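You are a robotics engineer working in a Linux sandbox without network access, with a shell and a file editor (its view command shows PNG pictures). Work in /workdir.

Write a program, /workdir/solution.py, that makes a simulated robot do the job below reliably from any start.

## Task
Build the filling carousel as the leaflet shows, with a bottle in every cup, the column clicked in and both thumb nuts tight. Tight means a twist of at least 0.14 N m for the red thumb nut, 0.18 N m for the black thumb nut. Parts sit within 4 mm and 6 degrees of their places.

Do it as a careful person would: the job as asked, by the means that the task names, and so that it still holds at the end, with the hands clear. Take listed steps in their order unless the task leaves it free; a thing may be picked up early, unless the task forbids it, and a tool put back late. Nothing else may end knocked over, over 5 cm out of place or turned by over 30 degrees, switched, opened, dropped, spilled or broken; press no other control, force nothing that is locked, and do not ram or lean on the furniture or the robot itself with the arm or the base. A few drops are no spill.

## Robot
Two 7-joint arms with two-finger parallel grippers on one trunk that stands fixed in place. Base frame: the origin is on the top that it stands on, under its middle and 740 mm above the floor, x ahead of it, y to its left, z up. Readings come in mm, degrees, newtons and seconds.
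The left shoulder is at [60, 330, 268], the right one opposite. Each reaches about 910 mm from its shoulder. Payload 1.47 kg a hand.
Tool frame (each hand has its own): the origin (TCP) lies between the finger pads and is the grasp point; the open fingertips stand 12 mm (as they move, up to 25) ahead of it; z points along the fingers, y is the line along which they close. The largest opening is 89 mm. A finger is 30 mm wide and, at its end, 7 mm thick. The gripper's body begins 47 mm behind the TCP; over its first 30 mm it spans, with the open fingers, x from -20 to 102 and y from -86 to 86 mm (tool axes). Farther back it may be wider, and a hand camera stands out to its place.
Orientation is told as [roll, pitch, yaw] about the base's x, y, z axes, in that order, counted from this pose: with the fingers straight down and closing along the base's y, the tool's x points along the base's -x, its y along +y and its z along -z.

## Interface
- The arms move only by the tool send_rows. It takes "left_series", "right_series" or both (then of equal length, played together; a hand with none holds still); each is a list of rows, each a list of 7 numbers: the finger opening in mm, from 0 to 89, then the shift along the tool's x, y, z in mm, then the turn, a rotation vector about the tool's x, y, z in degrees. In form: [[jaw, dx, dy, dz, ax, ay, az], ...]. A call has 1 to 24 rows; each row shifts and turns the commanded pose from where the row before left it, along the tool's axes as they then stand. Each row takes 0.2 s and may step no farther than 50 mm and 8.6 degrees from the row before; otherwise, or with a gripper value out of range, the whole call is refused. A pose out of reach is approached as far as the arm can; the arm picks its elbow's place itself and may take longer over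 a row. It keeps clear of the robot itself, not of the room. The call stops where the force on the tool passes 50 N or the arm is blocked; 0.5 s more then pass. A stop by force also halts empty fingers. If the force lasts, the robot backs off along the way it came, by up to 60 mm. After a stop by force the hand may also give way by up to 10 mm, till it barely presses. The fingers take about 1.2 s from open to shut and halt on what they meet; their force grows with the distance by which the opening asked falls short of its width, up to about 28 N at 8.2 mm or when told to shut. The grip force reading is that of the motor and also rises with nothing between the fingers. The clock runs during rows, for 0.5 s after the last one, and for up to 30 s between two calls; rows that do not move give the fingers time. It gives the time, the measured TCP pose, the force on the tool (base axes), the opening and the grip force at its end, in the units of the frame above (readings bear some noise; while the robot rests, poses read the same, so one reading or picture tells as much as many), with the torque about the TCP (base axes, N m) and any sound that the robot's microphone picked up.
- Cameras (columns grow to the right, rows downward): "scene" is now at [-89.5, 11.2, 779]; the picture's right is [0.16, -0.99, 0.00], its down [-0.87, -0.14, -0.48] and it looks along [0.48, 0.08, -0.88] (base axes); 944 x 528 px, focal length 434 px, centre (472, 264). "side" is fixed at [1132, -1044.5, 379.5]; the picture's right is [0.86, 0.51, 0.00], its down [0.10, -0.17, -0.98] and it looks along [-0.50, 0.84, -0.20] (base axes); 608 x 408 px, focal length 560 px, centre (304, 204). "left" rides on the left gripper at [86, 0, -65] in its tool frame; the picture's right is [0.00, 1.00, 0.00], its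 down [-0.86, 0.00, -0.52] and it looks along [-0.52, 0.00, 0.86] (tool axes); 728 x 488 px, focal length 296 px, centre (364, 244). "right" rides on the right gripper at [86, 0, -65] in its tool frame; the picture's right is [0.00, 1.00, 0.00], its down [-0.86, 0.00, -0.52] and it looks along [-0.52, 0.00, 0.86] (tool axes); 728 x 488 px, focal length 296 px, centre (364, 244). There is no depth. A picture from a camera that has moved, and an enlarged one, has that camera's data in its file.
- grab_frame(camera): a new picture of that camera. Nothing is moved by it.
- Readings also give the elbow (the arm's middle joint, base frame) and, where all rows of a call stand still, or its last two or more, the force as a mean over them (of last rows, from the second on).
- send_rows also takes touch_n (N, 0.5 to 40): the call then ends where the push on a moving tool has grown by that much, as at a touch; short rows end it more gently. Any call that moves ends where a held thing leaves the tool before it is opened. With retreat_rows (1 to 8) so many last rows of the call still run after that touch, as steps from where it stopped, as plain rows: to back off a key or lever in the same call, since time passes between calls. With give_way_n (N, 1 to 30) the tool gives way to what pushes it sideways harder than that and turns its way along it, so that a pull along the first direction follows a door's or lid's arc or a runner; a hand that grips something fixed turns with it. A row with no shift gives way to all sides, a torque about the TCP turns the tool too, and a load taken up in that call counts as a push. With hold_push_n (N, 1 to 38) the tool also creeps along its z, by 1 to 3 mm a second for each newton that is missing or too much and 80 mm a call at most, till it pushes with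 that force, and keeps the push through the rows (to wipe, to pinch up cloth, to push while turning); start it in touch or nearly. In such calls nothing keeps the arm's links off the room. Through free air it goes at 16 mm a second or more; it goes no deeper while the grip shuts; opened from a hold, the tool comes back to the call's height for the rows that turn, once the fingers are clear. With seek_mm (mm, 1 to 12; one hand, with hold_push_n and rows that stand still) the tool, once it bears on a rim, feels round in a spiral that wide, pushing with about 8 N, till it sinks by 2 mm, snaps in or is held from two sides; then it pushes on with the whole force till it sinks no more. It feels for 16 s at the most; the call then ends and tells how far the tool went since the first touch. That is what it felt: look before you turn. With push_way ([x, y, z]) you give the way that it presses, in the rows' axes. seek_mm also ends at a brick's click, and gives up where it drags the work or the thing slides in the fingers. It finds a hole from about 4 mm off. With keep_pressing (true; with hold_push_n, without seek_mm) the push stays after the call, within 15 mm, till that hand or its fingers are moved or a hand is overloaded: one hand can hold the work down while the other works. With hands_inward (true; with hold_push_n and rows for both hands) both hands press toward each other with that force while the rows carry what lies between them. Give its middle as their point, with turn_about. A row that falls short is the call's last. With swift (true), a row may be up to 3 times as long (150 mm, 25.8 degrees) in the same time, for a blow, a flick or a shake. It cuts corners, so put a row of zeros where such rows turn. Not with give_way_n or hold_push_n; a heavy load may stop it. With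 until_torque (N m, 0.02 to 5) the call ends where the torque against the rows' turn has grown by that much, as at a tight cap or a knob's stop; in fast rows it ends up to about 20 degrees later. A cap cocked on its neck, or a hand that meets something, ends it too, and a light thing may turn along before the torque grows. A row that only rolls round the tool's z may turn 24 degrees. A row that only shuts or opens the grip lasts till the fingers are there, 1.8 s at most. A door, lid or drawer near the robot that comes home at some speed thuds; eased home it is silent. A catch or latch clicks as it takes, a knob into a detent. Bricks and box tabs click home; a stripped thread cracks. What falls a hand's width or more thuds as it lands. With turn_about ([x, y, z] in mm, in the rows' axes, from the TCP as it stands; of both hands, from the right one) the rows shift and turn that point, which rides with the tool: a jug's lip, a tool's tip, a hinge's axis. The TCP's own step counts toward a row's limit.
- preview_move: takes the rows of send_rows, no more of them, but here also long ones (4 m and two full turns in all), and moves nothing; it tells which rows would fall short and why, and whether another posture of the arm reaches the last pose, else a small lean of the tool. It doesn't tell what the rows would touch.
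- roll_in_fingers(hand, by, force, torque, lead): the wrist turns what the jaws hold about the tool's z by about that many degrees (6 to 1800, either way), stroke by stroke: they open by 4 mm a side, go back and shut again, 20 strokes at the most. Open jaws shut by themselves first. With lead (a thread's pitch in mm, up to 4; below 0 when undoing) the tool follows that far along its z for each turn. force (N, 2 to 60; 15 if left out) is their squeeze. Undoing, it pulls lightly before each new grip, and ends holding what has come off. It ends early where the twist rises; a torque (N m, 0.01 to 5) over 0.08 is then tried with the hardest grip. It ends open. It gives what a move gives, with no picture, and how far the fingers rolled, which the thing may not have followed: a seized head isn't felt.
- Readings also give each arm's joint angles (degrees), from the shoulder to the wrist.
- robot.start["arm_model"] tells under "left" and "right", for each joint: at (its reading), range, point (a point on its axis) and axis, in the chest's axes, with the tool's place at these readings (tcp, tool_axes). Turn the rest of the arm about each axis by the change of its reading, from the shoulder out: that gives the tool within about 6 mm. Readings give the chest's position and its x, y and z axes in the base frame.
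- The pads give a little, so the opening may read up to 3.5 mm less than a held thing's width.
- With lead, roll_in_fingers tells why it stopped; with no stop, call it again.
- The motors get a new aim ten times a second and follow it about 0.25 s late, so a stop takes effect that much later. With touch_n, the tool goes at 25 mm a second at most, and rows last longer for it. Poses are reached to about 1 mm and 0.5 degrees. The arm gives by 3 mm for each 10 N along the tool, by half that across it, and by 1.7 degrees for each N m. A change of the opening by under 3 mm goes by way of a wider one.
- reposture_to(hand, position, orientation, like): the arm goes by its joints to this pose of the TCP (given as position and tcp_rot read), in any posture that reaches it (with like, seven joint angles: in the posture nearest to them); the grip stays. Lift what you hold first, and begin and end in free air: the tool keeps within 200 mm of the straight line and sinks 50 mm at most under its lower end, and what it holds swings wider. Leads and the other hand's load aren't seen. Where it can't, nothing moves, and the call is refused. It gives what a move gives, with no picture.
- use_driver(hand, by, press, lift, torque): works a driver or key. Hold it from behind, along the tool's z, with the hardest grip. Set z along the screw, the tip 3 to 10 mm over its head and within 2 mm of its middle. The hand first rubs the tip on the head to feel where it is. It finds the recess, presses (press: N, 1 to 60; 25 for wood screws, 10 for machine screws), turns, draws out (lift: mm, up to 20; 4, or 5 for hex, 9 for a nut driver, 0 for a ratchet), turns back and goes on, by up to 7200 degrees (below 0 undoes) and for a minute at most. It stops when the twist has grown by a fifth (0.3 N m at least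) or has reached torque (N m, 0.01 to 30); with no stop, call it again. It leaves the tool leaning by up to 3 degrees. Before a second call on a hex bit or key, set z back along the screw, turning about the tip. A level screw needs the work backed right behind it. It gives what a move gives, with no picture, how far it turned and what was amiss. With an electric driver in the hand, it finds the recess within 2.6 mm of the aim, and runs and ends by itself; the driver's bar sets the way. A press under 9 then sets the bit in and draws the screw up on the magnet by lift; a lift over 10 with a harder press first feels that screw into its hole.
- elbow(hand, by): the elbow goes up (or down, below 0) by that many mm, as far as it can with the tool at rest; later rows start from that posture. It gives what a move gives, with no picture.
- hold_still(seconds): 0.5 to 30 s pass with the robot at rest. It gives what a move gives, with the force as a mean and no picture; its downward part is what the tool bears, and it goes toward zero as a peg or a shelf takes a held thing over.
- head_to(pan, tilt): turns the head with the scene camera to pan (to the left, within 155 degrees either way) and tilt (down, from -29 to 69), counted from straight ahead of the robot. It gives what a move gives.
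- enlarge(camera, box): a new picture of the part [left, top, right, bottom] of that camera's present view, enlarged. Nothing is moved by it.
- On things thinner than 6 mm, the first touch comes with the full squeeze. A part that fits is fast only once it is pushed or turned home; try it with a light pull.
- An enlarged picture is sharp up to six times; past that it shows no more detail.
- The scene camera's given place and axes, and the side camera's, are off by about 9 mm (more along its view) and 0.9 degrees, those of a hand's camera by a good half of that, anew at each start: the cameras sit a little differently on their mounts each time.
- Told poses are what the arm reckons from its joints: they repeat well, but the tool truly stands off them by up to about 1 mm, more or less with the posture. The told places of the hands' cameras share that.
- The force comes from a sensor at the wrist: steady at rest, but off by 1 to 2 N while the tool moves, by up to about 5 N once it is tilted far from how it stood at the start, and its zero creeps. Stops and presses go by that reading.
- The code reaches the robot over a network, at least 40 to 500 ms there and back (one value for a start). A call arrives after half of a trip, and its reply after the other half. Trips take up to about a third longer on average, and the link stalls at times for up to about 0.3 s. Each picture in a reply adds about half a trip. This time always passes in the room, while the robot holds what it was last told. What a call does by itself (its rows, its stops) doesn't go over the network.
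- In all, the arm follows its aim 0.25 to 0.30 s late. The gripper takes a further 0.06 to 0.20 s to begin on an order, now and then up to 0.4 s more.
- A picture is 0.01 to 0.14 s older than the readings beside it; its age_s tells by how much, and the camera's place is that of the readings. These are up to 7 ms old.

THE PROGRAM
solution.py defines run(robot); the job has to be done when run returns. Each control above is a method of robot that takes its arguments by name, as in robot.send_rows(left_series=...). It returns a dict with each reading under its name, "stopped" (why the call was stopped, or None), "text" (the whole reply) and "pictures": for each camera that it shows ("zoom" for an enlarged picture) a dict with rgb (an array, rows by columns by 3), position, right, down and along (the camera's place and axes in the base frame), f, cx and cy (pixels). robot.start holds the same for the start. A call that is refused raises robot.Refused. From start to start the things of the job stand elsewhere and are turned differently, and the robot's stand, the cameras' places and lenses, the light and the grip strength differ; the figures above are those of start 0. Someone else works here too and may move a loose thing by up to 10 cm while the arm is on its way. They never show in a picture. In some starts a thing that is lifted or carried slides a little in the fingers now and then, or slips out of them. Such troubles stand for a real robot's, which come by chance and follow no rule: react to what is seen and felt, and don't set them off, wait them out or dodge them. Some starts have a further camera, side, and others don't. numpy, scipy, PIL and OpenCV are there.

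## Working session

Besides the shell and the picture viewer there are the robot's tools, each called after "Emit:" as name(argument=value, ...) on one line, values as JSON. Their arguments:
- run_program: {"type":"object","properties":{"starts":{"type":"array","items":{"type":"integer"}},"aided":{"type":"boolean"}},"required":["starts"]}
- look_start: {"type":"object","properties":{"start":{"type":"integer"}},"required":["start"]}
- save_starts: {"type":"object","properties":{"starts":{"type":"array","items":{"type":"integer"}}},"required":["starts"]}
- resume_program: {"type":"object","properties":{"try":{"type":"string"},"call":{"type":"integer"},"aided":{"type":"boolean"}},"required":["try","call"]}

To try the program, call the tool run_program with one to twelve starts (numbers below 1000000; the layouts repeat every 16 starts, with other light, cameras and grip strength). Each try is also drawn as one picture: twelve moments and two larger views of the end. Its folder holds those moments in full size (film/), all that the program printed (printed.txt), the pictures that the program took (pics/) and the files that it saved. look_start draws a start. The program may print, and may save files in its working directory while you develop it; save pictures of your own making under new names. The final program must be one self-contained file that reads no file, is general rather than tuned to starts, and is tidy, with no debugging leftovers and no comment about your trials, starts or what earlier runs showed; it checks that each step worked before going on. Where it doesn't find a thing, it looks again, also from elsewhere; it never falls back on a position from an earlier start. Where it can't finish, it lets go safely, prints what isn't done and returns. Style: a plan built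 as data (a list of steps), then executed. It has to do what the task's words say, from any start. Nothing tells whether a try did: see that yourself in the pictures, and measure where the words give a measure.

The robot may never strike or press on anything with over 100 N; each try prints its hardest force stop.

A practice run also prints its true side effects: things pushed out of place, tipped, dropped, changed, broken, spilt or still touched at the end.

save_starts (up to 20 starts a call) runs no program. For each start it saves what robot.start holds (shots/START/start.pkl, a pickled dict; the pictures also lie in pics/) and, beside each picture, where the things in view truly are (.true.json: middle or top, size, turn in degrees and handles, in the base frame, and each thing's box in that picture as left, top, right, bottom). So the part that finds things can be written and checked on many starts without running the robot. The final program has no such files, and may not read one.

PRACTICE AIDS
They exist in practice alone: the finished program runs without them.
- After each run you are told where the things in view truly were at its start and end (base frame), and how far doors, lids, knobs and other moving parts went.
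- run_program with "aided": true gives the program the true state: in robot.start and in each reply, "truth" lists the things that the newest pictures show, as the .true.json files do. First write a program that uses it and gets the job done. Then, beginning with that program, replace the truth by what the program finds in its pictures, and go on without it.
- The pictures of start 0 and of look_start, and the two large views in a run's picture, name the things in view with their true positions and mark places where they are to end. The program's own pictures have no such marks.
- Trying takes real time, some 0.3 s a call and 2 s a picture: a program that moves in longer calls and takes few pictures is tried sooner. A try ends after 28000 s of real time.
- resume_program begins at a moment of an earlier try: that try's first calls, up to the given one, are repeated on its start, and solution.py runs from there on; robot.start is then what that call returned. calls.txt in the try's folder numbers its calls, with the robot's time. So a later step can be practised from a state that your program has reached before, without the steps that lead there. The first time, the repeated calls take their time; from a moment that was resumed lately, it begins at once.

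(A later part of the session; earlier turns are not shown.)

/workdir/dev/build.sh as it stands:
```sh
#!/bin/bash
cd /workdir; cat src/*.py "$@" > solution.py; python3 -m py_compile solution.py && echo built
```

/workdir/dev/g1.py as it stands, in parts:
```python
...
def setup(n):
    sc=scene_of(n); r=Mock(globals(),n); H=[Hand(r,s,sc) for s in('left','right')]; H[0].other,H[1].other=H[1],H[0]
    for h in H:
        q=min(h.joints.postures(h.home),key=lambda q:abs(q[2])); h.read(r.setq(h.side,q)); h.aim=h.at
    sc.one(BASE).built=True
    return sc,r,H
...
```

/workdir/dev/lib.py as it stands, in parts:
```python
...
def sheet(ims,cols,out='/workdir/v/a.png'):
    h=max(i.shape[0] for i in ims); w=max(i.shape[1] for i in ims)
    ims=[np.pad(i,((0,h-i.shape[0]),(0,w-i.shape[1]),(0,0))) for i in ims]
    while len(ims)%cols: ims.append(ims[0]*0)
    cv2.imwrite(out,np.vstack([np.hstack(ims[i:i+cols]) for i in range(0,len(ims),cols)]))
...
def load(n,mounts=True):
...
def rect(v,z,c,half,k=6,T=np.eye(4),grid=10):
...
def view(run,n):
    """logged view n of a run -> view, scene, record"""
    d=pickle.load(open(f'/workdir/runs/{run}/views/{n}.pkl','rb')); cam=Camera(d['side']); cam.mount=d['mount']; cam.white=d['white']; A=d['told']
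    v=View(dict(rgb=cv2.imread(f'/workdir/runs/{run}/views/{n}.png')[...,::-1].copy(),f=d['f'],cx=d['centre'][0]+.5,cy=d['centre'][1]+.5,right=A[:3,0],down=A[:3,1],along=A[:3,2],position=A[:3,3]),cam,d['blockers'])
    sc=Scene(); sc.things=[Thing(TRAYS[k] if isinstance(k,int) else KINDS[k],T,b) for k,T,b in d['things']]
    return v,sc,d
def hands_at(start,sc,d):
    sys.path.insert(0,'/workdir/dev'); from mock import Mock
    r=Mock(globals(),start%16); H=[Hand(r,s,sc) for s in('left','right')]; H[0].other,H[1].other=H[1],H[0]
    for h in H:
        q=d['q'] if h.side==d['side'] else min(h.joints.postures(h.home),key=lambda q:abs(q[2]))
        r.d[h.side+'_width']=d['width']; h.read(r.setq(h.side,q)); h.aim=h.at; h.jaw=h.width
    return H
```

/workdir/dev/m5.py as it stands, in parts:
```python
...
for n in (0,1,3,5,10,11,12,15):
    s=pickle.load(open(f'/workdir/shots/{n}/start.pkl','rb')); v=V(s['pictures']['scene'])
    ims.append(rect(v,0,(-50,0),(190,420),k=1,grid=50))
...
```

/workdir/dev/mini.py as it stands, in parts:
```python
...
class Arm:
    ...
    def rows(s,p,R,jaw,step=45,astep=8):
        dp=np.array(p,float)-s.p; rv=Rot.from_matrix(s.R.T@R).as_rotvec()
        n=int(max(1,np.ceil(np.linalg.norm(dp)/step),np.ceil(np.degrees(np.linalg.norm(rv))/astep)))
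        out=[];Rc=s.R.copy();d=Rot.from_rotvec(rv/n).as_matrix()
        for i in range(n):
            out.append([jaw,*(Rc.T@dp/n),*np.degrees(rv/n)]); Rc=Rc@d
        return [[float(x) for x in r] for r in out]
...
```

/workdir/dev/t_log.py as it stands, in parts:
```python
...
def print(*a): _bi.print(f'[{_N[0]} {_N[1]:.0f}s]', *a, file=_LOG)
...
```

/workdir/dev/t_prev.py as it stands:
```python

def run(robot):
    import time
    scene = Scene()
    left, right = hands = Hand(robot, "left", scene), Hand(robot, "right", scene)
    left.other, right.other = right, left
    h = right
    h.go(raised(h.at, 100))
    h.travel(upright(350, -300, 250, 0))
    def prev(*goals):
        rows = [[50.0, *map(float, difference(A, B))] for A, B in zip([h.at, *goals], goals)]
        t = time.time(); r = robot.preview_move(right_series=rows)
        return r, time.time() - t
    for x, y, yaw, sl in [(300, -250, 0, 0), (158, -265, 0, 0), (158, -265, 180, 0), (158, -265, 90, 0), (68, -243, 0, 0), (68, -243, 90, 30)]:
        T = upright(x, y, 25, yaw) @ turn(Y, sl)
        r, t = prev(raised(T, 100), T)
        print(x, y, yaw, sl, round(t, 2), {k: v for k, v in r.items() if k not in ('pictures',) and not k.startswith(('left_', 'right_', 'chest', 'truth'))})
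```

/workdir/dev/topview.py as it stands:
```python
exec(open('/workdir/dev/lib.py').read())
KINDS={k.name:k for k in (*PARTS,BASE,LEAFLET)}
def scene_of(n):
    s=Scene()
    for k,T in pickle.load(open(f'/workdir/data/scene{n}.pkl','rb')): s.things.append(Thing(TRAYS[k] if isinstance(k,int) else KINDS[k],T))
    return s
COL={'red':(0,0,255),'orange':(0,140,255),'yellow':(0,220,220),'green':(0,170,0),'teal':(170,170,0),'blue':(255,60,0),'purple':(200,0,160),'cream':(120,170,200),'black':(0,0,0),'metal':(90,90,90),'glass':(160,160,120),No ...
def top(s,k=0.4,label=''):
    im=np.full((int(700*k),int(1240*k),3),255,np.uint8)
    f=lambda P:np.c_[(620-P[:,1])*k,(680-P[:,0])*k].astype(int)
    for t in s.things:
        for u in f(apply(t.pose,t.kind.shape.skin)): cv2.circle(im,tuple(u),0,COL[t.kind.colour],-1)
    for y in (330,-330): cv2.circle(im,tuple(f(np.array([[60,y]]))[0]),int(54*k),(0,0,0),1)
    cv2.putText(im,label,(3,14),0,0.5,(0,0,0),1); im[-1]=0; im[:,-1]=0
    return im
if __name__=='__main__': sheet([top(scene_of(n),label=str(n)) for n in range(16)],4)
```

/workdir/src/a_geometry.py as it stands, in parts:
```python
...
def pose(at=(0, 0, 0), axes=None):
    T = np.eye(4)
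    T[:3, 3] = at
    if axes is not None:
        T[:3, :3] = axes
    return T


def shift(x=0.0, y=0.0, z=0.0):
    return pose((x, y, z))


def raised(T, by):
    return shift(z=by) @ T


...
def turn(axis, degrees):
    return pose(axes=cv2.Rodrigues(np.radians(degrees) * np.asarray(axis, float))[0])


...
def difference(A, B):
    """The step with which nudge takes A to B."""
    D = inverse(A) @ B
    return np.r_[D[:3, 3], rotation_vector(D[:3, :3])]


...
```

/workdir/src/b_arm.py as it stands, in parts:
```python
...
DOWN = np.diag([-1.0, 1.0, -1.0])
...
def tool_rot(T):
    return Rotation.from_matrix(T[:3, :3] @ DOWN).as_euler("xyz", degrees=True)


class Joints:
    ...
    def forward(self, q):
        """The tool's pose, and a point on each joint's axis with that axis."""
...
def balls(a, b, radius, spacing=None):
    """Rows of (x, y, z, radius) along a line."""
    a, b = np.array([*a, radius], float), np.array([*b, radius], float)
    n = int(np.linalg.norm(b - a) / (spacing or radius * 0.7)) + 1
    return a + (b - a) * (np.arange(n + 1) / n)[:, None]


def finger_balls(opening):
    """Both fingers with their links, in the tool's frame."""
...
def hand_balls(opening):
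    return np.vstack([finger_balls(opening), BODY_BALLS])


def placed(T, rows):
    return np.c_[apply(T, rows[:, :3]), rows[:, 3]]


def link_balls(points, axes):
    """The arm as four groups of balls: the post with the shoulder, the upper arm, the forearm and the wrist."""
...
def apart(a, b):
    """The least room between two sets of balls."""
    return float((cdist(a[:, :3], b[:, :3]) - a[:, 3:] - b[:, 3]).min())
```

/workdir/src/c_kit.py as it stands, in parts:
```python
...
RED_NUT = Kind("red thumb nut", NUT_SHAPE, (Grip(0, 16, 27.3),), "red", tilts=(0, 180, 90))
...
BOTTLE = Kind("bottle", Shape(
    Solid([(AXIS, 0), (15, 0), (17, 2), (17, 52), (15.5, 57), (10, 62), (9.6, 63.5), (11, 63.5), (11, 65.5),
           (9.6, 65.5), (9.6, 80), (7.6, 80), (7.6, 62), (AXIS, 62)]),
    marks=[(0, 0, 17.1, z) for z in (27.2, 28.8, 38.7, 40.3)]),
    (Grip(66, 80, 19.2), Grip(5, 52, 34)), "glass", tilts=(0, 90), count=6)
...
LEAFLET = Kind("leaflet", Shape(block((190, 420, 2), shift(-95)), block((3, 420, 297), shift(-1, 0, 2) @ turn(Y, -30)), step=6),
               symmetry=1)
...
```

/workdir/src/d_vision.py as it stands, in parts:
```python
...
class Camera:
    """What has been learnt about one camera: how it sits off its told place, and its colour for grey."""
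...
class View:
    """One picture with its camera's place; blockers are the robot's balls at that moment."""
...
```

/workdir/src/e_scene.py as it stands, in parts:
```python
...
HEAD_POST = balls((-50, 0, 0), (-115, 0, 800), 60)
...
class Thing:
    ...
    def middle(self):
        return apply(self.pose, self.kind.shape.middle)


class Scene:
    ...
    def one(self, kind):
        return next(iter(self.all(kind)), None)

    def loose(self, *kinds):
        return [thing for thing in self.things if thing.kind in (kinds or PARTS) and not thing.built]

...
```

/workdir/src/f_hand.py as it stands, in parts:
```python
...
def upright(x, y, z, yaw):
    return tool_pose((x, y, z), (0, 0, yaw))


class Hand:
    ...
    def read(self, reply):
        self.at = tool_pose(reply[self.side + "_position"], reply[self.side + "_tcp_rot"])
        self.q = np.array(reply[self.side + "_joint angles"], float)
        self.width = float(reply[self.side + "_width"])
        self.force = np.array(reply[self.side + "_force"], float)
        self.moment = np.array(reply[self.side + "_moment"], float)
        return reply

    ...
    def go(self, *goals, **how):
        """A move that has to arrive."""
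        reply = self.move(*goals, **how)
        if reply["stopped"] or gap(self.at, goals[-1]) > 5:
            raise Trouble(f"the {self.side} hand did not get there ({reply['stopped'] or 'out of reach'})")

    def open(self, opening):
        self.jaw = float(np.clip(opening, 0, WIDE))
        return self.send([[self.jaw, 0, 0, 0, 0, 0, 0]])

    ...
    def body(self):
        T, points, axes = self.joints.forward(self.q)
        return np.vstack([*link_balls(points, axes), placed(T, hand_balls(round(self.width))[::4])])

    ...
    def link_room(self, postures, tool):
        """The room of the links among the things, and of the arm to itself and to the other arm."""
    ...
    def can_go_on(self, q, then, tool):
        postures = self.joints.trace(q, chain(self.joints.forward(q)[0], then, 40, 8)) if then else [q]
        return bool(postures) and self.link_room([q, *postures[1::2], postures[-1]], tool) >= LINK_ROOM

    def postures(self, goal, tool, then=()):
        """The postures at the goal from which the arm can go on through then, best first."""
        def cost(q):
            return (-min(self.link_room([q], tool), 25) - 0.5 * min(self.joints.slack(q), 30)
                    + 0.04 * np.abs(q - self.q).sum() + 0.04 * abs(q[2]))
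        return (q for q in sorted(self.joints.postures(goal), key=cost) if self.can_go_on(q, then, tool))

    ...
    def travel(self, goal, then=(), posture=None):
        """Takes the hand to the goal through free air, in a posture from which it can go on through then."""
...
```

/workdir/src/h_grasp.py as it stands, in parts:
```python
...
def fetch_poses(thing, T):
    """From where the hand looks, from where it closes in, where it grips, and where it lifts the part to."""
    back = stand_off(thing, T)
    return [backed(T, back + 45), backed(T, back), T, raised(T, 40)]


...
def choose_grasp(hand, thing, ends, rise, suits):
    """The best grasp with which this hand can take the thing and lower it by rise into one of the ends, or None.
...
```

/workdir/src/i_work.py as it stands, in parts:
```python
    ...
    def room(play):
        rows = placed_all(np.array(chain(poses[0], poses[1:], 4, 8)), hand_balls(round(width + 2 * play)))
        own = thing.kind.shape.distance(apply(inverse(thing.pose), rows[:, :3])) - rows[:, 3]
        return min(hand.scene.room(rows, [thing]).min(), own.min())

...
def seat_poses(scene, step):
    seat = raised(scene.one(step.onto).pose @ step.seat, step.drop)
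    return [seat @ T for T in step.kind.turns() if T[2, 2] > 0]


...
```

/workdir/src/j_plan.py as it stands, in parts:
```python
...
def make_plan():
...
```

```bash
cd /workdir; cat > /tmp/a.py <<'EOF'
exec(open('/workdir/dev/g1.py').read().split("if __name__=='__main__':\n  for")[0])
sc,r,H=setup(0); h=H[1]
print(h.joints.low,h.joints.high, h.q)
T=upright(68,-243,25,90)@turn(Y,30); T=pose(T[:3,3],(turn(X,-30)@T)[:3,:3])
print(T)
tool=hand_balls(50)
def parts(h,q,tool):
    T,p,a=h.joints.forward(q); post,upper,fore,wrist=link_balls(p,a); hand=placed(T,tool)
    return np.array([apart(hand,post),apart(wrist,post),apart(fore,post),apart(hand,upper),apart(wrist,upper),apart(hand,fore),apart(np.vstack([upper,fore,wrist,hand]),HEAD_POST),sc.room(np.vstack([upper,fore,wrist])).min(),sc.room(hand,[sc.one(RED_NUT)]).min()])
for q in h.joints.postures(T): print(q.round(),parts(h,q,tool).round())
print([(t.kind.name,t.middle.round()) for t in sc.things if t.kind in(LEAFLET,)])
# all layouts: parts within 200 mm of a post
for n in range(16):
    s=scene_of(n); print(n,[(t.kind.name[:7],*t.middle.round()[:2].astype(int).tolist()) for t in s.loose() if np.hypot(t.middle[0]-60,abs(t.middle[1])-330)<215])
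EOF
OMP_NUM_THREADS=1 python3 /tmp/a.py
```

```text
[-175. -116. -175.   -3. -175.  -95. -175.] [175. 118. 175. 181. 175. 178. 175.] [ -22.4   -21.52   -0.01  126.38    0.01   75.19 -112.44]
[[  -0.     -1.     -0.     68.  ]
 [  -0.5     0.     -0.87 -243.  ]
 [   0.87   -0.     -0.5    25.  ]
 [   0.      0.      0.      1.  ]]
[144.  25. -49. 154.  16.  73. 162.] [ 10. 115. 146. 142. 183.  74.  -3.   7.   1.]
[155.  32. -58. 154.  23.  76. 155.] [  9. 115. 148. 146. 183.  72. -12.   2.   1.]
[164.  42. -64. 153.  31.  81. 146.] [ 10. 115. 153. 147. 184.  70. -21. -42.   1.]
[  33.   25.   49.  154.  -19.   74. -163.] [  9. 112. 107.  76. 118.  73.  26. -43.   1.]
[  22.   32.   58.  153.  -26.   77. -156.] [  9. 107. 104.  71. 112.  72.  26. -43.   1.]
[  13.   43.   64.  152.  -34.   83. -147.] [  9. 105. 104.  69. 111.  69.  26. -34.   1.]
[   6.   55.   68.  151.  -41.   90. -139.] [ 10. 108. 108.  68. 112.  65.  26. -36.   1.]
[   1.   68.   71.  150.  -47.   99. -131.] [ 10. 112. 112.  67. 116.  59.  26. -36.   1.]
[('leaflet', array([165.,  40., 130.]))]
0 [('red thu', 130, -207), ('bottle', 216, 324)]
1 [('red thu', 198, -334), ('bottle', 135, 228)]
2 [('bottle', 205, 482), ('bottle', 218, 306)]
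3 [('bottle', 196, 276), ('bottle', 177, 334)]
4 [('black t', 248, -271), ('bottle', 212, 362), ('bottle', 207, 430)]
5 [('black t', 152, -225), ('bottle', 184, 450)]
6 [('red thu', 214, -315), ('bottle', 195, 466), ('bottle', 197, 346)]
7 [('straine', 236, 314), ('red thu', 158, -264), ('black t', 220, -230), ('bottle', 190, 403)]
8 [('funnel ', 216, 344), ('bottle', 161, 246)]
9 [('red thu', 186, -231), ('black t', 202, -292)]
10 [('red thu', 205, -353)]
11 [('bottle', 246, 285)]
12 [('bottle', 218, 202), ('bottle', 230, 299)]
13 [('straine', 170, 426), ('index p', 228, -259), ('bottle', 211, 277)]
14 [('red thu', 233, -296), ('bottle', 229, 267)]
15 [('spacer ', 111, -215)]
```

```bash
cd /workdir; cat > /tmp/a.py <<'EOF'
exec(open('/workdir/dev/g1.py').read().split("if __name__=='__main__':\n  for")[0])
sc,r,H=setup(0); h=H[1]; rng=np.random.default_rng(1)
tool=hand_balls(36)
def parts(h,q,tool):
    T,p,a=h.joints.forward(q); post,upper,fore,wrist=link_balls(p,a); hand=placed(T,tool)
    return np.array([apart(hand,post),apart(wrist,post),apart(fore,post),apart(hand,upper),apart(wrist,upper),apart(hand,fore)])
out=[]
while len(out)<500:
    a=rng.uniform(-100,100); d=rng.uniform(70,190); x,y=60+d*np.cos(np.radians(a)),-330+d*np.sin(np.radians(a))
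    sl=rng.uniform(0,65); la=rng.uniform(0,360)
    T=shift(x,y,rng.uniform(10,120))@turn(Z,la)@turn(Y,sl*rng.choice([-1,1]))@pose(axes=DOWN)
    qs=h.joints.postures(T)
    if not qs: continue
    P=np.array([parts(h,q,tool) for q in qs]); b=P.min(1).max()
    if -25<b<35: out.append((T,qs,P))
pickle.dump(out,open('/workdir/data/prev_in.pkl','wb'))
print(np.bincount([P[P.min(1).argmax()].argmin() for T,qs,P in out]))
open('/workdir/dev/t_prev.py','w').write('''
POSES=%r
def run(robot):
    import json
    scene = Scene()
    left, right = hands = Hand(robot, "left", scene), Hand(robot, "right", scene)
    left.other, right.other = right, left
    h = right
    h.go(raised(h.at, 100))
    h.travel(upright(350, -330, 200, 0)); h.open(36)
    res=[]
    for T in POSES:
        res.append(robot.preview_move(right_series=[[36.0, *map(float, difference(h.at, np.array(T)))]])['text'])
    json.dump(res,open('res.json','w'))
'''%[T.round(5).tolist() for T,_,_ in out])
EOF
OMP_NUM_THREADS=1 python3 /tmp/a.py; dev/build.sh dev/t_prev.py
```

```text
[458  35   4   2   0   1]
built
```

Emit:
run_program(starts=[0], aided=true)

```text
start 0: the program ran to its end; ended at 30 s after 505 calls; force stops 0; side effects: none; picture: runs/018_start0/film.png
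truly, at the start (base frame, mm): carousel base middle [433.0, 65.0, 30.0], turned 91.0 degrees; thrust ring middle [370.0, -327.0, 16.0], turned 90.0 degrees; turntable middle [500.0, -277.0, 27.0], turned 90.0 degrees; index pin middle [600.0, -5.0, 22.0], turned -101.0 degrees; ruled bottle middle [217.0, 322.0, 40.0], turned 30.0 degrees; ruled bottle middle [566.0, 155.0, 40.0], turned -87.0 degrees; ruled bottle middle [391.0, 226.0, 44.0], turned -135.0 degrees; ruled bottle middle [448.0, 476.0, 40.0], turned 46.0 degrees; ruled bottle middle [547.0, 498.0, 40.0], turned 58.0 degrees; ruled bottle middle [199.0, 501.0, 40.0], turned 78.0 degrees; spacer tube middle [478.0, -157.0, 39.0], turned 4.0 degrees; funnel arm middle [552.0, 359.0, 27.0], turned -4.0 degrees; collar funnel middle [567.0, 273.0, 33.0], turned -107.0 degrees; strainer middle [450.0, 359.0, 13.0], turned -109.0 degrees; dust lid middle [352.0, 488.0, 13.0], turned 67.0 degrees; square column middle [300.0, -247.0, 22.0], turned -70.0 degrees
truly, at the end (base frame, mm): carousel base middle [433.0, 65.0, 30.0], turned 91.0 degrees; thrust ring middle [370.0, -327.0, 16.0], turned 90.0 degrees; turntable middle [500.0, -277.0, 27.0], turned 90.0 degrees; index pin middle [600.0, -5.0, 22.0], turned -101.0 degrees; ruled bottle middle [217.0, 322.0, 40.0], turned 30.0 degrees; ruled bottle middle [566.0, 155.0, 40.0], turned -87.0 degrees; ruled bottle middle [391.0, 226.0, 44.0], turned -135.0 degrees; ruled bottle middle [448.0, 476.0, 40.0], turned 46.0 degrees; ruled bottle middle [547.0, 498.0, 40.0], turned 58.0 degrees; ruled bottle middle [199.0, 501.0, 40.0], turned 78.0 degrees; spacer tube middle [478.0, -157.0, 39.0], turned 4.0 degrees; funnel arm middle [552.0, 359.0,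 27.0], turned -4.0 degrees; collar funnel middle [567.0, 273.0, 33.0], turned -107.0 degrees; strainer middle [450.0, 359.0, 13.0], turned -109.0 degrees; dust lid middle [352.0, 488.0, 13.0], turned 67.0 degrees; square column middle [300.0, -247.0, 22.0], turned -70.0 degrees
```

```bash
cd /workdir; cat > /tmp/a.py <<'EOF'
exec(open('/workdir/dev/g1.py').read().split("if __name__=='__main__':\n  for")[0])
import re,collections
out=pickle.load(open('data/prev_in.pkl','rb')); res=json.load(open('runs/018_start0/res.json'))
print(collections.Counter(re.sub(r'[-\d.]+','#',t)[-110:] for t in res).most_common(8))
ok=np.array(['no clear' not in t for t in res]); b=np.array([P.min(1).max() for _,_,P in out]); which=np.array([P[P.min(1).argmax()].argmin() for _,_,P in out])
for w in (0,1):
  print(w,[(lo,int(ok[m].sum()),int(m.sum())) for lo in range(-25,35,5) for m in [(b>=lo)&(b<lo+5)&(which==w)]])
sc,r,H=setup(0); h=H[1]; tool=hand_balls(36)
# which hand ball is nearest, for the misfits
for i in np.flatnonzero((which==0)&((ok&(b<6))|(~ok&(b>16))))[:40]:
    T,qs,P=out[i]; q=qs[P.min(1).argmax()]; post=link_balls(*h.joints.forward(q)[1:])[0]; hb=placed(T,tool); D=cdist(hb[:,:3],post[:,:3])-hb[:,3:]-post[:,3]; a,c=np.unravel_index(D.argmin(),D.shape)
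    print(ok[i],round(b[i]),tool[a].round(),post[c].round()[2],hb[a,2].round(),P[P.min(1).argmax()].round()[1:],len(qs))
EOF
OMP_NUM_THREADS=1 python3 /tmp/a.py
```

```text
[("rm would meet the robot's body; short by # mm and # degrees; no clear posture reaches the last pose from here)", 173), ('every row is in reach', 113), ('osture reaches the last pose from here; it does with the tool turned by [#, #, #] degrees about the base axes)', 85), ('its end (# is at the shoulder); short by # mm and # degrees; another posture of the arm reaches the last pose)', 53), ('its end (# is at the shoulder); short by # mm and # degrees; no clear posture reaches the last pose from here)', 43), ("rm would meet the robot's body; short by # mm and # degrees; another posture of the arm reaches the last pose)", 33)]
0 [(-25, 0, 10), (-20, 0, 38), (-15, 0, 26), (-10, 1, 34), (-5, 2, 50), (0, 10, 38), (5, 6, 36), (10, 10, 44), (15, 26, 53), (20, 31, 43), (25, 37, 41), (30, 43, 45)]
1 [(-25, 0, 0), (-20, 0, 0), (-15, 4, 7), (-10, 4, 8), (-5, 5, 7), (0, 6, 6), (5, 5, 5), (10, 2, 2), (15, 0, 0), (20, 0, 0), (25, 0, 0), (30, 0, 0)]
False 26 [-14.  30.  14.   2.] 34.0 49.0 [114. 158. 185. 185.  62.] 17
False 17 [  5. -45. -38.  14.] 134.0 137.0 [ 79.  83.  75. 145.  71.] 13
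True 3 [-14. -20.  23.   2.] 34.0 18.0 [113. 163. 192. 191.  61.] 17
False 18 [-14.  30.  14.   2.] 101.0 113.0 [77. 84. 45. 83. 66.] 17
True 2 [ 90.   6. -72.  21.] 201.0 188.0 [61. 51. 49. 67. 74.] 13
True 4 [-14.  24.  23.   2.] 0.0 11.0 [ 96.  99. 103. 102.  67.] 17
False 18 [-14. -24.  23.   2.] 67.0 80.0 [ 94. 102. 135. 149.  67.] 17
False 17 [  5. -45. -38.  14.] 101.0 100.0 [ 56.  61.  87. 122.  63.] 5
True -3 [ 90.   6. -72.  21.] 201.0 206.0 [ 89.  87.  73. 144.  70.] 13
True -8 [ 14. -24.  23.   2.] 0.0 7.0 [ 88. 120. 134. 157.  68.] 8
False 18 [14. 30. 14.  2.] 67.0 80.0 [62. 49. 46. 68. 73.] 7
False 28 [-14. -20.  23.   2.] 67.0 55.0 [139. 179. 185. 203.  59.] 17
True 4 [ 90.   6. -72.  21.] 201.0 197.0 [10.  9. 27. 16. 53.] 5
False 20 [ 90.   6. -72.  21.] 168.0 183.0 [ 60.  66. 107. 124.  57.] 5
True 3 [ 90.   6. -72.  21.] 168.0 162.0 [ 49.  56. 113. 118.  63.] 2
False 30 [  5.  45. -38.  14.] 34.0 39.0 [ 61.  70. 110.  67.  55.] 9
True 4 [ 90.   6. -72.  21.] 134.0 143.0 [ 84.  81. 125. 137.  76.] 10
True 1 [ 90.  -6. -72.  21.] 134.0 139.0 [ 92. 106. 126. 152.  75.] 2
False 24 [ -5. -45. -56.  14.] 67.0 63.0 [33. 42. 95. 39. 57.] 15
False 20 [-14. -30.  14.   2.] 101.0 90.0 [ 53.  55. 102. 110.  64.] 8
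False 25 [  5. -45. -38.  14.] 67.0 64.0 [ 97. 138. 133. 169.  56.] 8
False 17 [-14. -30.  14.   2.] 34.0 39.0 [ 47.  56. 127. 117.  49.] 1
False 16 [  5.  45. -47.  14.] 101.0 96.0 [ 55.  71. 116. 125.  54.] 2
True 6 [ 90.  -6. -72.  21.] 201.0 197.0 [67. 58. 30. 89. 73.] 13
False 16 [14. 30. 14.  2.] 67.0 75.0 [91. 92. 45. 97. 60.] 8
False 17 [ -46.   -6. -108.   30.] 201.0 185.0 [ 52.  60. 105. 119.  47.] 2
False 17 [ -5. -45. -92.  14.] 67.0 66.0 [ 17.  27. 102.  23.  40.] 13
False 18 [-14.  24.  23.   2.] 34.0 48.0 [32. 27. 45. 38. 71.] 17
True 6 [ 90.  -6. -72.  21.] 201.0 212.0 [ 60.  68.  60. 127.  55.] 4
False 24 [ -5.  45. -38.  14.] 34.0 45.0 [ 74. 116. 174. 152.  64.] 17
True -5 [ -46.    6. -108.   30.] 268.0 209.0 [ 3.  4.  1.  9. 46.] 1
False 16 [  5. -45. -38.  14.] 134.0 126.0 [58. 55. 27. 89. 72.] 9
False 18 [  5.  45. -38.  14.] 101.0 85.0 [23. 22. 96. 29. 77.] 11
False 25 [ -5. -45. -38.  14.] 34.0 39.0 [ 62.  71. 114.  68.  61.] 17
False 20 [-14.  20.  23.   2.] 34.0 31.0 [134. 139. 112. 143.  56.] 17
False 25 [14. 30. 14.  2.] 34.0 44.0 [86. 90. 80. 92. 63.] 9
False 19 [14. 24. 23.  2.] 101.0 86.0 [129. 155. 134. 189.  66.] 5
False 21 [  5. -45. -47.  14.] 34.0 39.0 [ 47.  57. 171. 104.  79.] 14
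False 22 [-14.  24.  23.   2.] 34.0 33.0 [ 55.  59. 125. 122.  72.] 7
False 21 [-14.  20.  23.   2.] 34.0 39.0 [109. 114. 169. 160.  74.] 17
```

```bash
cd /workdir; cat > /tmp/a.py <<'EOF'
exec(open('/workdir/dev/g1.py').read().split("if __name__=='__main__':\n  for")[0])
from scipy.optimize import minimize
out=pickle.load(open('data/prev_in.pkl','rb')); res=json.load(open('runs/018_start0/res.json'))
ok=np.array(['no clear' not in t for t in res])
sc,r,H=setup(0); h=H[1]; tool=hand_balls(36); nf=len(finger_balls(36))
grp=np.where(np.arange(len(tool))<nf,np.where(tool[:,3]<5,0,np.where(tool[:,2]>-25,1,2)),np.where(tool[:,0]>60,4,np.where(tool[:,0]<-40,5,np.where(tool[:,0]>20,6,3))))
# post as an axis: distance in xy by height band, so that the radius by height can be fitted
bands=np.array([-100,15,40,70,100,130,160,190,220,400])
data=[]
for T,qs,P in out:
    hb=placed(T,tool); D=np.full((len(qs),9,len(bands)+1),300.)
    for i,q in enumerate(qs):
        post,upper,fore,wrist=link_balls(*h.joints.forward(q)[1:]); rows=np.vstack([hb,wrist,fore]); g=np.r_[grp,[7]*len(wrist),[8]*len(fore)]
        d=np.linalg.norm(rows[:,:3]-np.c_[np.tile((60,-330),(len(rows),1)),np.minimum(rows[:,2],268)],axis=1)-rows[:,3]; b=np.digitize(rows[:,2],bands)-1
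        b=np.minimum(b,len(bands)-2)
        np.minimum.at(D[i],(g,b),d)
        np.minimum.at(D[i],(g,-2),(cdist(rows[:,:3],post[-2:,:3])-rows[:,3:]).min(1))
        np.minimum.at(D[i],(g[g<8],-1),(cdist(rows[g<8,:3],upper[:,:3])-rows[g<8,3:]-upper[:,3]).min(1))
    data.append(D)
ids=np.concatenate([[i]*len(D) for i,D in enumerate(data)]); A=np.concatenate(data); st=np.r_[0,np.cumsum([len(D) for D in data])[:-1]]
x0=np.r_[np.zeros(9),[70]*9,65,10]
def room(x):
    M=(A-x[:9,None]-x[9:]).reshape(len(A),-1); m=M.min(1); m=m-1.0*np.log(np.exp(-(M-m[:,None])/1.0).sum(1)); return np.maximum.reduceat(m,st)
def loss(x): return np.logaddexp(0,-room(x)*np.where(ok,1,-1)/2).sum()+((x-x0)**2).sum()/400
x=minimize(loss,x0,method='L-BFGS-B',options=dict(eps=1e-2,maxiter=80)).x
print(x[:9].round(),x[9:].round()); b=room(x)
print([(lo,int(ok[m].sum()),int(m.sum())) for lo in range(-15,18,3) for m in [(b>=lo)&(b<lo+3)]])
EOF
OMP_NUM_THREADS=1 python3 /tmp/a.py
```

```text
[ -4.  -0.  -2.  -5. -15.   0.  -1. -12.  -7.] [52. 60. 82. 76. 74. 69. 72. 65. 70. 43. -3.]
[(-15, 0, 29), (-12, 3, 24), (-9, 0, 28), (-6, 5, 31), (-3, 11, 35), (0, 12, 20), (3, 28, 32), (6, 24, 25), (9, 29, 29), (12, 28, 28), (15, 9, 10)]
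```

```bash
cd /workdir; cat > /tmp/a.py <<'EOF'
exec(open('/workdir/dev/g1.py').read().split("if __name__=='__main__':\n  for")[0])
sc,r,H=setup(0); nut=sc.one(RED_NUT); nut.pose=shift(68,-243,0)
tool=hand_balls(34); nc=tool[tool[:,0]<30]
cap=balls((60,-330,65),(60,-330,268),54,10)
def parts(h,q,tool):
    T,p,a=h.joints.forward(q); post,upper,fore,wrist=link_balls(p,a); hand=placed(T,tool); fixed=np.vstack([h.other.body(),HEAD_POST])
    return np.array([apart(placed(T,nc),cap)-22,apart(np.vstack([hand,wrist,fore]),post),apart(np.vstack([hand,wrist]),upper),apart(np.vstack([upper,fore,wrist,hand]),fixed),sc.room(np.vstack([upper,fore,wrist])).min(),sc.room(hand,[nut]).min()+5])
for h in H:
  res=[]
  for yaw in range(0,360,15):
    for sl in range(-75,76,15):
      for dx in (-8,0,8):
        T=shift(68,-243,0)@turn(Z,yaw)@shift(dx,0,8)@turn(Y,sl)@pose(axes=DOWN)@shift(z=-20)
        if apart(placed(T,nc),cap)<18: continue
        qs=h.joints.postures(T)
        if qs:
            P=np.array([parts(h,q,tool) for q in qs]); k=P.min(1).argmax(); res.append((P[k].min(),yaw,sl,dx,P[k].round(),qs[k].round()))
  res.sort(key=lambda r:-r[0])
  for x in res[:8]: print(h.side,*x[1:])
EOF
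OMP_NUM_THREADS=1 python3 /tmp/a.py; python3 - <<'EOF'
import cv2,numpy as np
a=[cv2.imread(f'/workdir/shots/{n}/pics/000_scene.png') for n in (0,7)]
b=[cv2.imread(f'/workdir/shots/0/pics/000_side.png')]
x=cv2.resize(a[0][200:528,200:844],None,fx=1.6,fy=1.6); y=cv2.resize(b[0][100:350,100:560],None,fx=2.2,fy=2.2)
y=np.pad(y,((0,0),(0,x.shape[1]-y.shape[1]),(0,0)))
cv2.imwrite('/workdir/v/a.png',np.vstack([x,y]))
EOF
```

```text
left 315 -30 -8 [  1. 239. 240.  13.  10.   2.] [ 53.  39.  46. 117. -86.  46. -66.]
left 270 -30 8 [ -3. 231. 244.  -2.  -2.   2.] [ 88.  30.   5. 130.  16. -10. 164.]
left 135 45 0 [ -1. 246. 240.  -5.  40.  -0.] [ 77.  33.  24. 120. -98.  45. 134.]
left 90 60 -8 [  7. 206. 192.  -5.   2.  -2.] [ 98.  49. -10. 135.  -3. -64.   9.]
left 90 60 0 [ 14. 198. 191.  -6.   2.  -2.] [ 98.  49. -11. 136.  -3. -65.   9.]
left 135 30 8 [  2. 234. 238.  -6.   1.   2.] [ 45.  47.  58. 117. -93.  55. 114.]
left 90 60 8 [ 21. 190. 190.  -6.   3.  -2.] [ 99.  49. -11. 138.  -3. -66.   9.]
left 270 -30 0 [  5. 226. 244.  -7.  -2.   2.] [ 87.  29.   5. 131.  16. -11. 164.]
right 105 45 -8 [ 3.  4. 45.  3. 19. -0.] [ 14. -23.  94. 165.  21.  63. 155.]
right 150 45 8 [ -1.   9. 133.  26.  25.  -0.] [-152.  -24.  -89.  167.  -41.   70. -167.]
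right 135 45 0 [ -1.   9. 132.   1.  40.  -0.] [-161.  -20.  -89.  166.  -35.   67. -168.]
right 270 -30 -8 [13.  1. 14. 61. -2.  2.] [ 36. -34.  67. 173.  35.  61. -29.]
right 90 60 -8 [  7.  17. 148.  -3.   5.  -2.] [131.  23. -37. 152.  12.  71. 167.]
right 135 45 8 [ 4. 14. 41. -4.  1. -0.] [ 36. -26.  94. 166.  18.  60. 149.]
right 150 60 0 [-3.  6. 97. -1. -5. -2.] [  75.   25.   50.  157.  -34.   75. -166.]
right 285 -45 0 [ 9. 17. 53. -3. -1. -6.] [ 10.   4.  86. 164. -10.  61.   1.]
```

View /workdir/v/a.png

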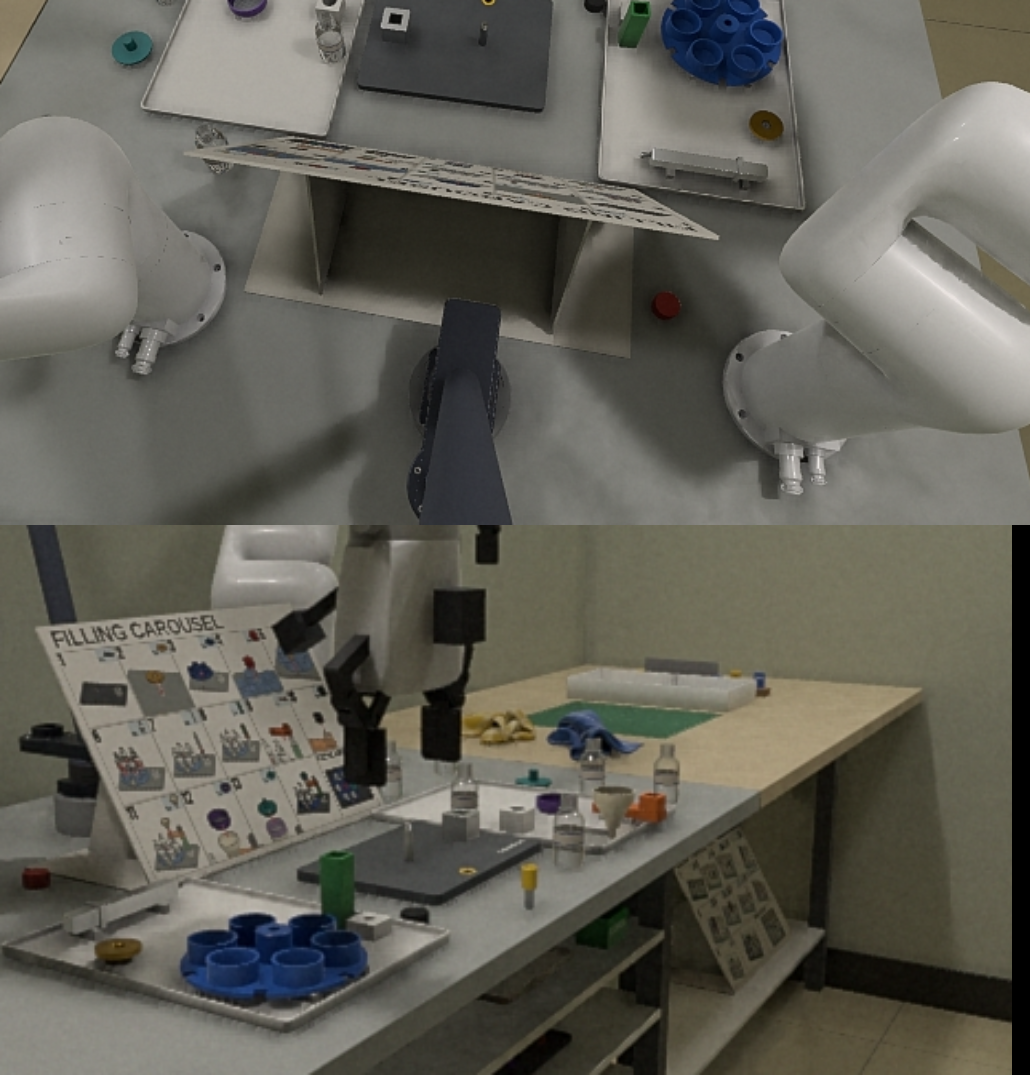

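```bash
cd /workdir; grep -n -B4 -A2 "no free way" runs/016_start2/log.txt | head -12 | cut -c1-200; ls runs/016_start2/views | sort -n | tail -3; cat > /tmp/a.py <<'EOF'
exec(open('/workdir/dev/lib.py').read())
import os
n=max(int(f[:-4]) for f in os.listdir('runs/016_start2/views') if f.endswith('pkl') and int(f[:-4])<266)
v,sc,d=view('016_start2',n); H=hands_at(2,sc,d); h=H[0]; print(h.q,h.joints.axes)
st=[s for s in make_plan() if s.kind is BOTTLE][4]
for t in sc.loose(BOTTLE):
    g=choose_grasp(h,t,seat_poses(sc,st),st.rise,st.suits)
    print(t.middle,g and (g.cost,g.posture.round(),tool_rot(t.pose@g.tool).round()))
    if g:
        P=fetch_poses(t,t.pose@g.tool); print(h.joints.forward(g.posture)[1].round())
        for q in h.joints.postures(P[0]): print(q.round(),round(h.link_room([q],hand_balls(30))),h.can_go_on(q,P[1:],hand_balls(30)))
EOF
OMP_NUM_THREADS=1 python3 /tmp/a.py
```

```text
91-[261 540s]      send l touch=6 | row 1 (left hand): TOUCH | F [-0.4 -0.1  1.9] w 18.9 at [475.8 -20.4 114.1]
92-[261 540s]      sink 0.1
93-[264 542s]      seat [-0.7  0.2 -0.6  0.1 -0.4 -0. ] 0.72 0.92
94-[264 542s] == bottle [204. 482.  41.] t0 left cost 3.2 w19.2 slant 15 tip [ 0.  0. 67.] 3cpu
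95:[265 546s] bottle: the left hand has no free way
96-[267 550s] == bottle [204. 482.  41.] t0 left cost 3.2 w19.2 slant 15 tip [ 0.  0. 67.] 3cpu
97:[268 554s] bottle: the left hand has no free way
98-[270 558s] == bottle [204. 482.  41.] t0 left cost 3.2 w19.2 slant 15 tip [ 0.  0. 67.] 3cpu
99:[271 562s] bottle: the left hand has no free way
100-[273 566s] == bottle [204. 482.  41.] t0 left cost 3.2 w19.2 slant 15 tip [ 0.  0. 67.] 3cpu
101:[274 570s] bottle: the left hand has no free way
102-[276 573s] == bottle [204. 482.  41.] t0 left cost 3.2 w19.2 slant 15 tip [ 0.  0. 67.] 3cpu
258.png
264.pkl
264.png
[ 61.9  29.4 -34.8  92.8  28.9  74.8  40. ] [[ 0.    0.   -1.  ]
 [ 0.94  0.35  0.  ]
 [ 0.24 -0.63 -0.74]
 [ 0.55  0.72 -0.43]
 [-0.78  0.62  0.03]
 [ 0.62  0.78  0.  ]
 [ 0.   -0.    1.  ]]
[204.37 481.91  41.06] None
[468.44 -22.78  62.63] (np.float64(1.4012714760232812), array([ 66.,  17., -28., 104.,   9.,  61.,  66.]), array([  -0.,    0., -148.]))
[[ 60. 330. 268.]
 [ 60. 330. 268.]
 [ 95. 250. 548.]
 [135. 220. 534.]
 [406.  20. 433.]
 [406.  20. 433.]
 [469. -23. 336.]]
[ 41.  15.  -0. 105.  -0.  60.  72.] 34 True
[ 54.  16. -14. 104.   4.  60.  69.] 34 True
[ 66.  17. -28. 104.   9.  61.  66.] 34 True
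[ 78.  20. -42. 104.  15.  62.  62.] 34 True
[ 89.  25. -56. 104.  23.  64.  57.] 34 True
[ 97.  32. -67. 103.  32.  67.  51.] 34 True
[101.  41. -77. 102.  42.  73.  45.] 34 True
[103.  52. -86. 101.  53.  80.  39.] 20 True
[103.  63. -94. 100.  63.  89.  34.] 7 False
[ 28.  16.  14. 104.  -4.  60.  76.] 28 True
[ 15.  17.  28. 104.  -9.  61.  79.] 14 True
[  3.  20.  42. 104. -15.  62.  83.] 0 False
[ -7.  25.  55. 104. -23.  64.  88.] -12 False
[-15.  32.  67. 103. -32.  67.  94.] -21 False
[-20.  41.  77. 102. -42.  73. 100.] -26 False
[-22.  52.  86. 101. -53.  80. 106.] -27 False
[-21.  63.  94. 100. -63.  89. 111.] -30 False
```

```bash
cd /workdir; sed -i 's/if s.kind is BOTTLE\]\[4\]/if s.kind is BOTTLE][5]/; s/for t in sc.loose(BOTTLE):/for t in sc.loose(BOTTLE)[:1]:/' /tmp/a.py; cat >> /tmp/a.py <<'EOF'
        q=g.posture; tool=hand_balls(40)
        def parts(h,q,tool):
            T,p,a=h.joints.forward(q); post,upper,fore,wrist=link_balls(p,a); hand=placed(T,tool); fixed=np.vstack([h.other.body(),HEAD_POST])
            return np.array([apart(hand,post),apart(np.vstack([wrist,fore]),post),apart(np.vstack([hand,wrist]),upper),apart(np.vstack([upper,fore,wrist,hand]),fixed),sc.room(upper).min(),sc.room(np.vstack([fore,wrist])).min(),sc.room(hand).min()])
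        for q in h.joints.postures(P[0]): print(q.round(),parts(h,q,tool).round())
EOF
OMP_NUM_THREADS=1 python3 /tmp/a.py | tail -32
```

```text
[-24. -34. -25. 154. -10.  72.  21.] -30 False
[-12. -38. -36. 154. -16.  74.  28.] -17 False
[ -1. -44. -46. 153. -24.  77.  36.] -24 False
[  9. -52. -54. 152. -32.  82.  44.] -44 False
[ 18. -63. -59. 151. -39.  89.  52.] -56 False
[ 26. -75. -62. 150. -45.  98.  61.] -55 False
[ 33. -87. -62. 148. -50. 108.  68.] -54 False
[-63. -31.  12. 154.   8.  72.   3.] -17 False
[-76. -33.  24. 154.  15.  73.  -3.] -7 False
[-89. -37.  36. 153.  21.  76. -10.] 4 False
[-100.  -44.   46.  153.   28.   79.  -17.] 10 True
[-111.  -52.   53.  152.   35.   85.  -25.] 15 True
[-120.  -63.   58.  150.   42.   93.  -33.] 0 False
[-127.  -75.   61.  149.   48.  102.  -41.] -20 False
[-135.  -87.   61.  148.   52.  112.  -49.] -24 False
[-50. -31.  -0. 154.   3.  71.   9.] [134. 146. 149. 122. -22.  40.  40.]
[-37. -31. -13. 154.  -3.  71.  15.] [134. 146. 164. 137. -28.  40.  40.]
[-24. -34. -25. 154. -10.  72.  21.] [134. 147. 177. 157. -24.  40.  40.]
[-12. -38. -36. 154. -16.  74.  28.] [134. 148. 185. 158. -11.  40.  40.]
[ -1. -44. -46. 153. -24.  77.  36.] [134. 151. 185. 163. -18.  40.  40.]
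[  9. -52. -54. 152. -32.  82.  44.] [134. 155. 186. 174. -38.  31.  40.]
[ 18. -63. -59. 151. -39.  89.  52.] [134. 160. 188. 181. -50.  12.  40.]
[ 26. -75. -62. 150. -45.  98.  61.] [134. 165. 190. 182. -49.   5.  40.]
[ 33. -87. -62. 148. -50. 108.  68.] [134. 171. 182. 183. -48.  12.  40.]
[-63. -31.  12. 154.   8.  72.   3.] [128. 144. 134. 112. -11.  40.  40.]
[-76. -33.  24. 154.  15.  73.  -3.] [113. 133. 119. 107.  -1.  40.  40.]
[-89. -37.  36. 153.  21.  76. -10.] [ 99. 123. 105. 110.  10.  40.  40.]
[-100.  -44.   46.  153.   28.   79.  -17.] [ 87. 117.  93. 121.  16.  40.  40.]
[-111.  -52.   53.  152.   35.   85.  -25.] [ 79. 115.  85. 143.  21.  40.  40.]
[-120.  -63.   58.  150.   42.   93.  -33.] [ 73. 114.  79. 171.   6.  40.  40.]
[-127.  -75.   61.  149.   48.  102.  -41.] [ 70. 111.  76. 195. -14.  40.  40.]
[-135.  -87.   61.  148.   52.  112.  -49.] [ 68. 109.  74. 213. -18.  40.  40.]
```

```bash
cd /workdir; cat > /tmp/a.py <<'EOF'
exec(open('/workdir/dev/lib.py').read())
ims=[]
for n in range(16):
    d=pickle.load(open(f'shots/{n}/start.pkl','rb')); v=View(d['pictures']['scene'],Camera('scene'))
    im=rect(v,0,(250,0),(520,760),k=0.28,grid=0); 
    for x in (-176,0,600,700): c=int((x+270)*0.28); im[::4,c]=(0,0,255)
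    cv2.putText(im,str(n),(3,14),0,0.5,(0,255,255),1); ims.append(cv2.rotate(im,cv2.ROTATE_90_COUNTERCLOCKWISE))
sheet(ims,4)
EOF
OMP_NUM_THREADS=1 python3 /tmp/a.py
```

```text
(no output)
```

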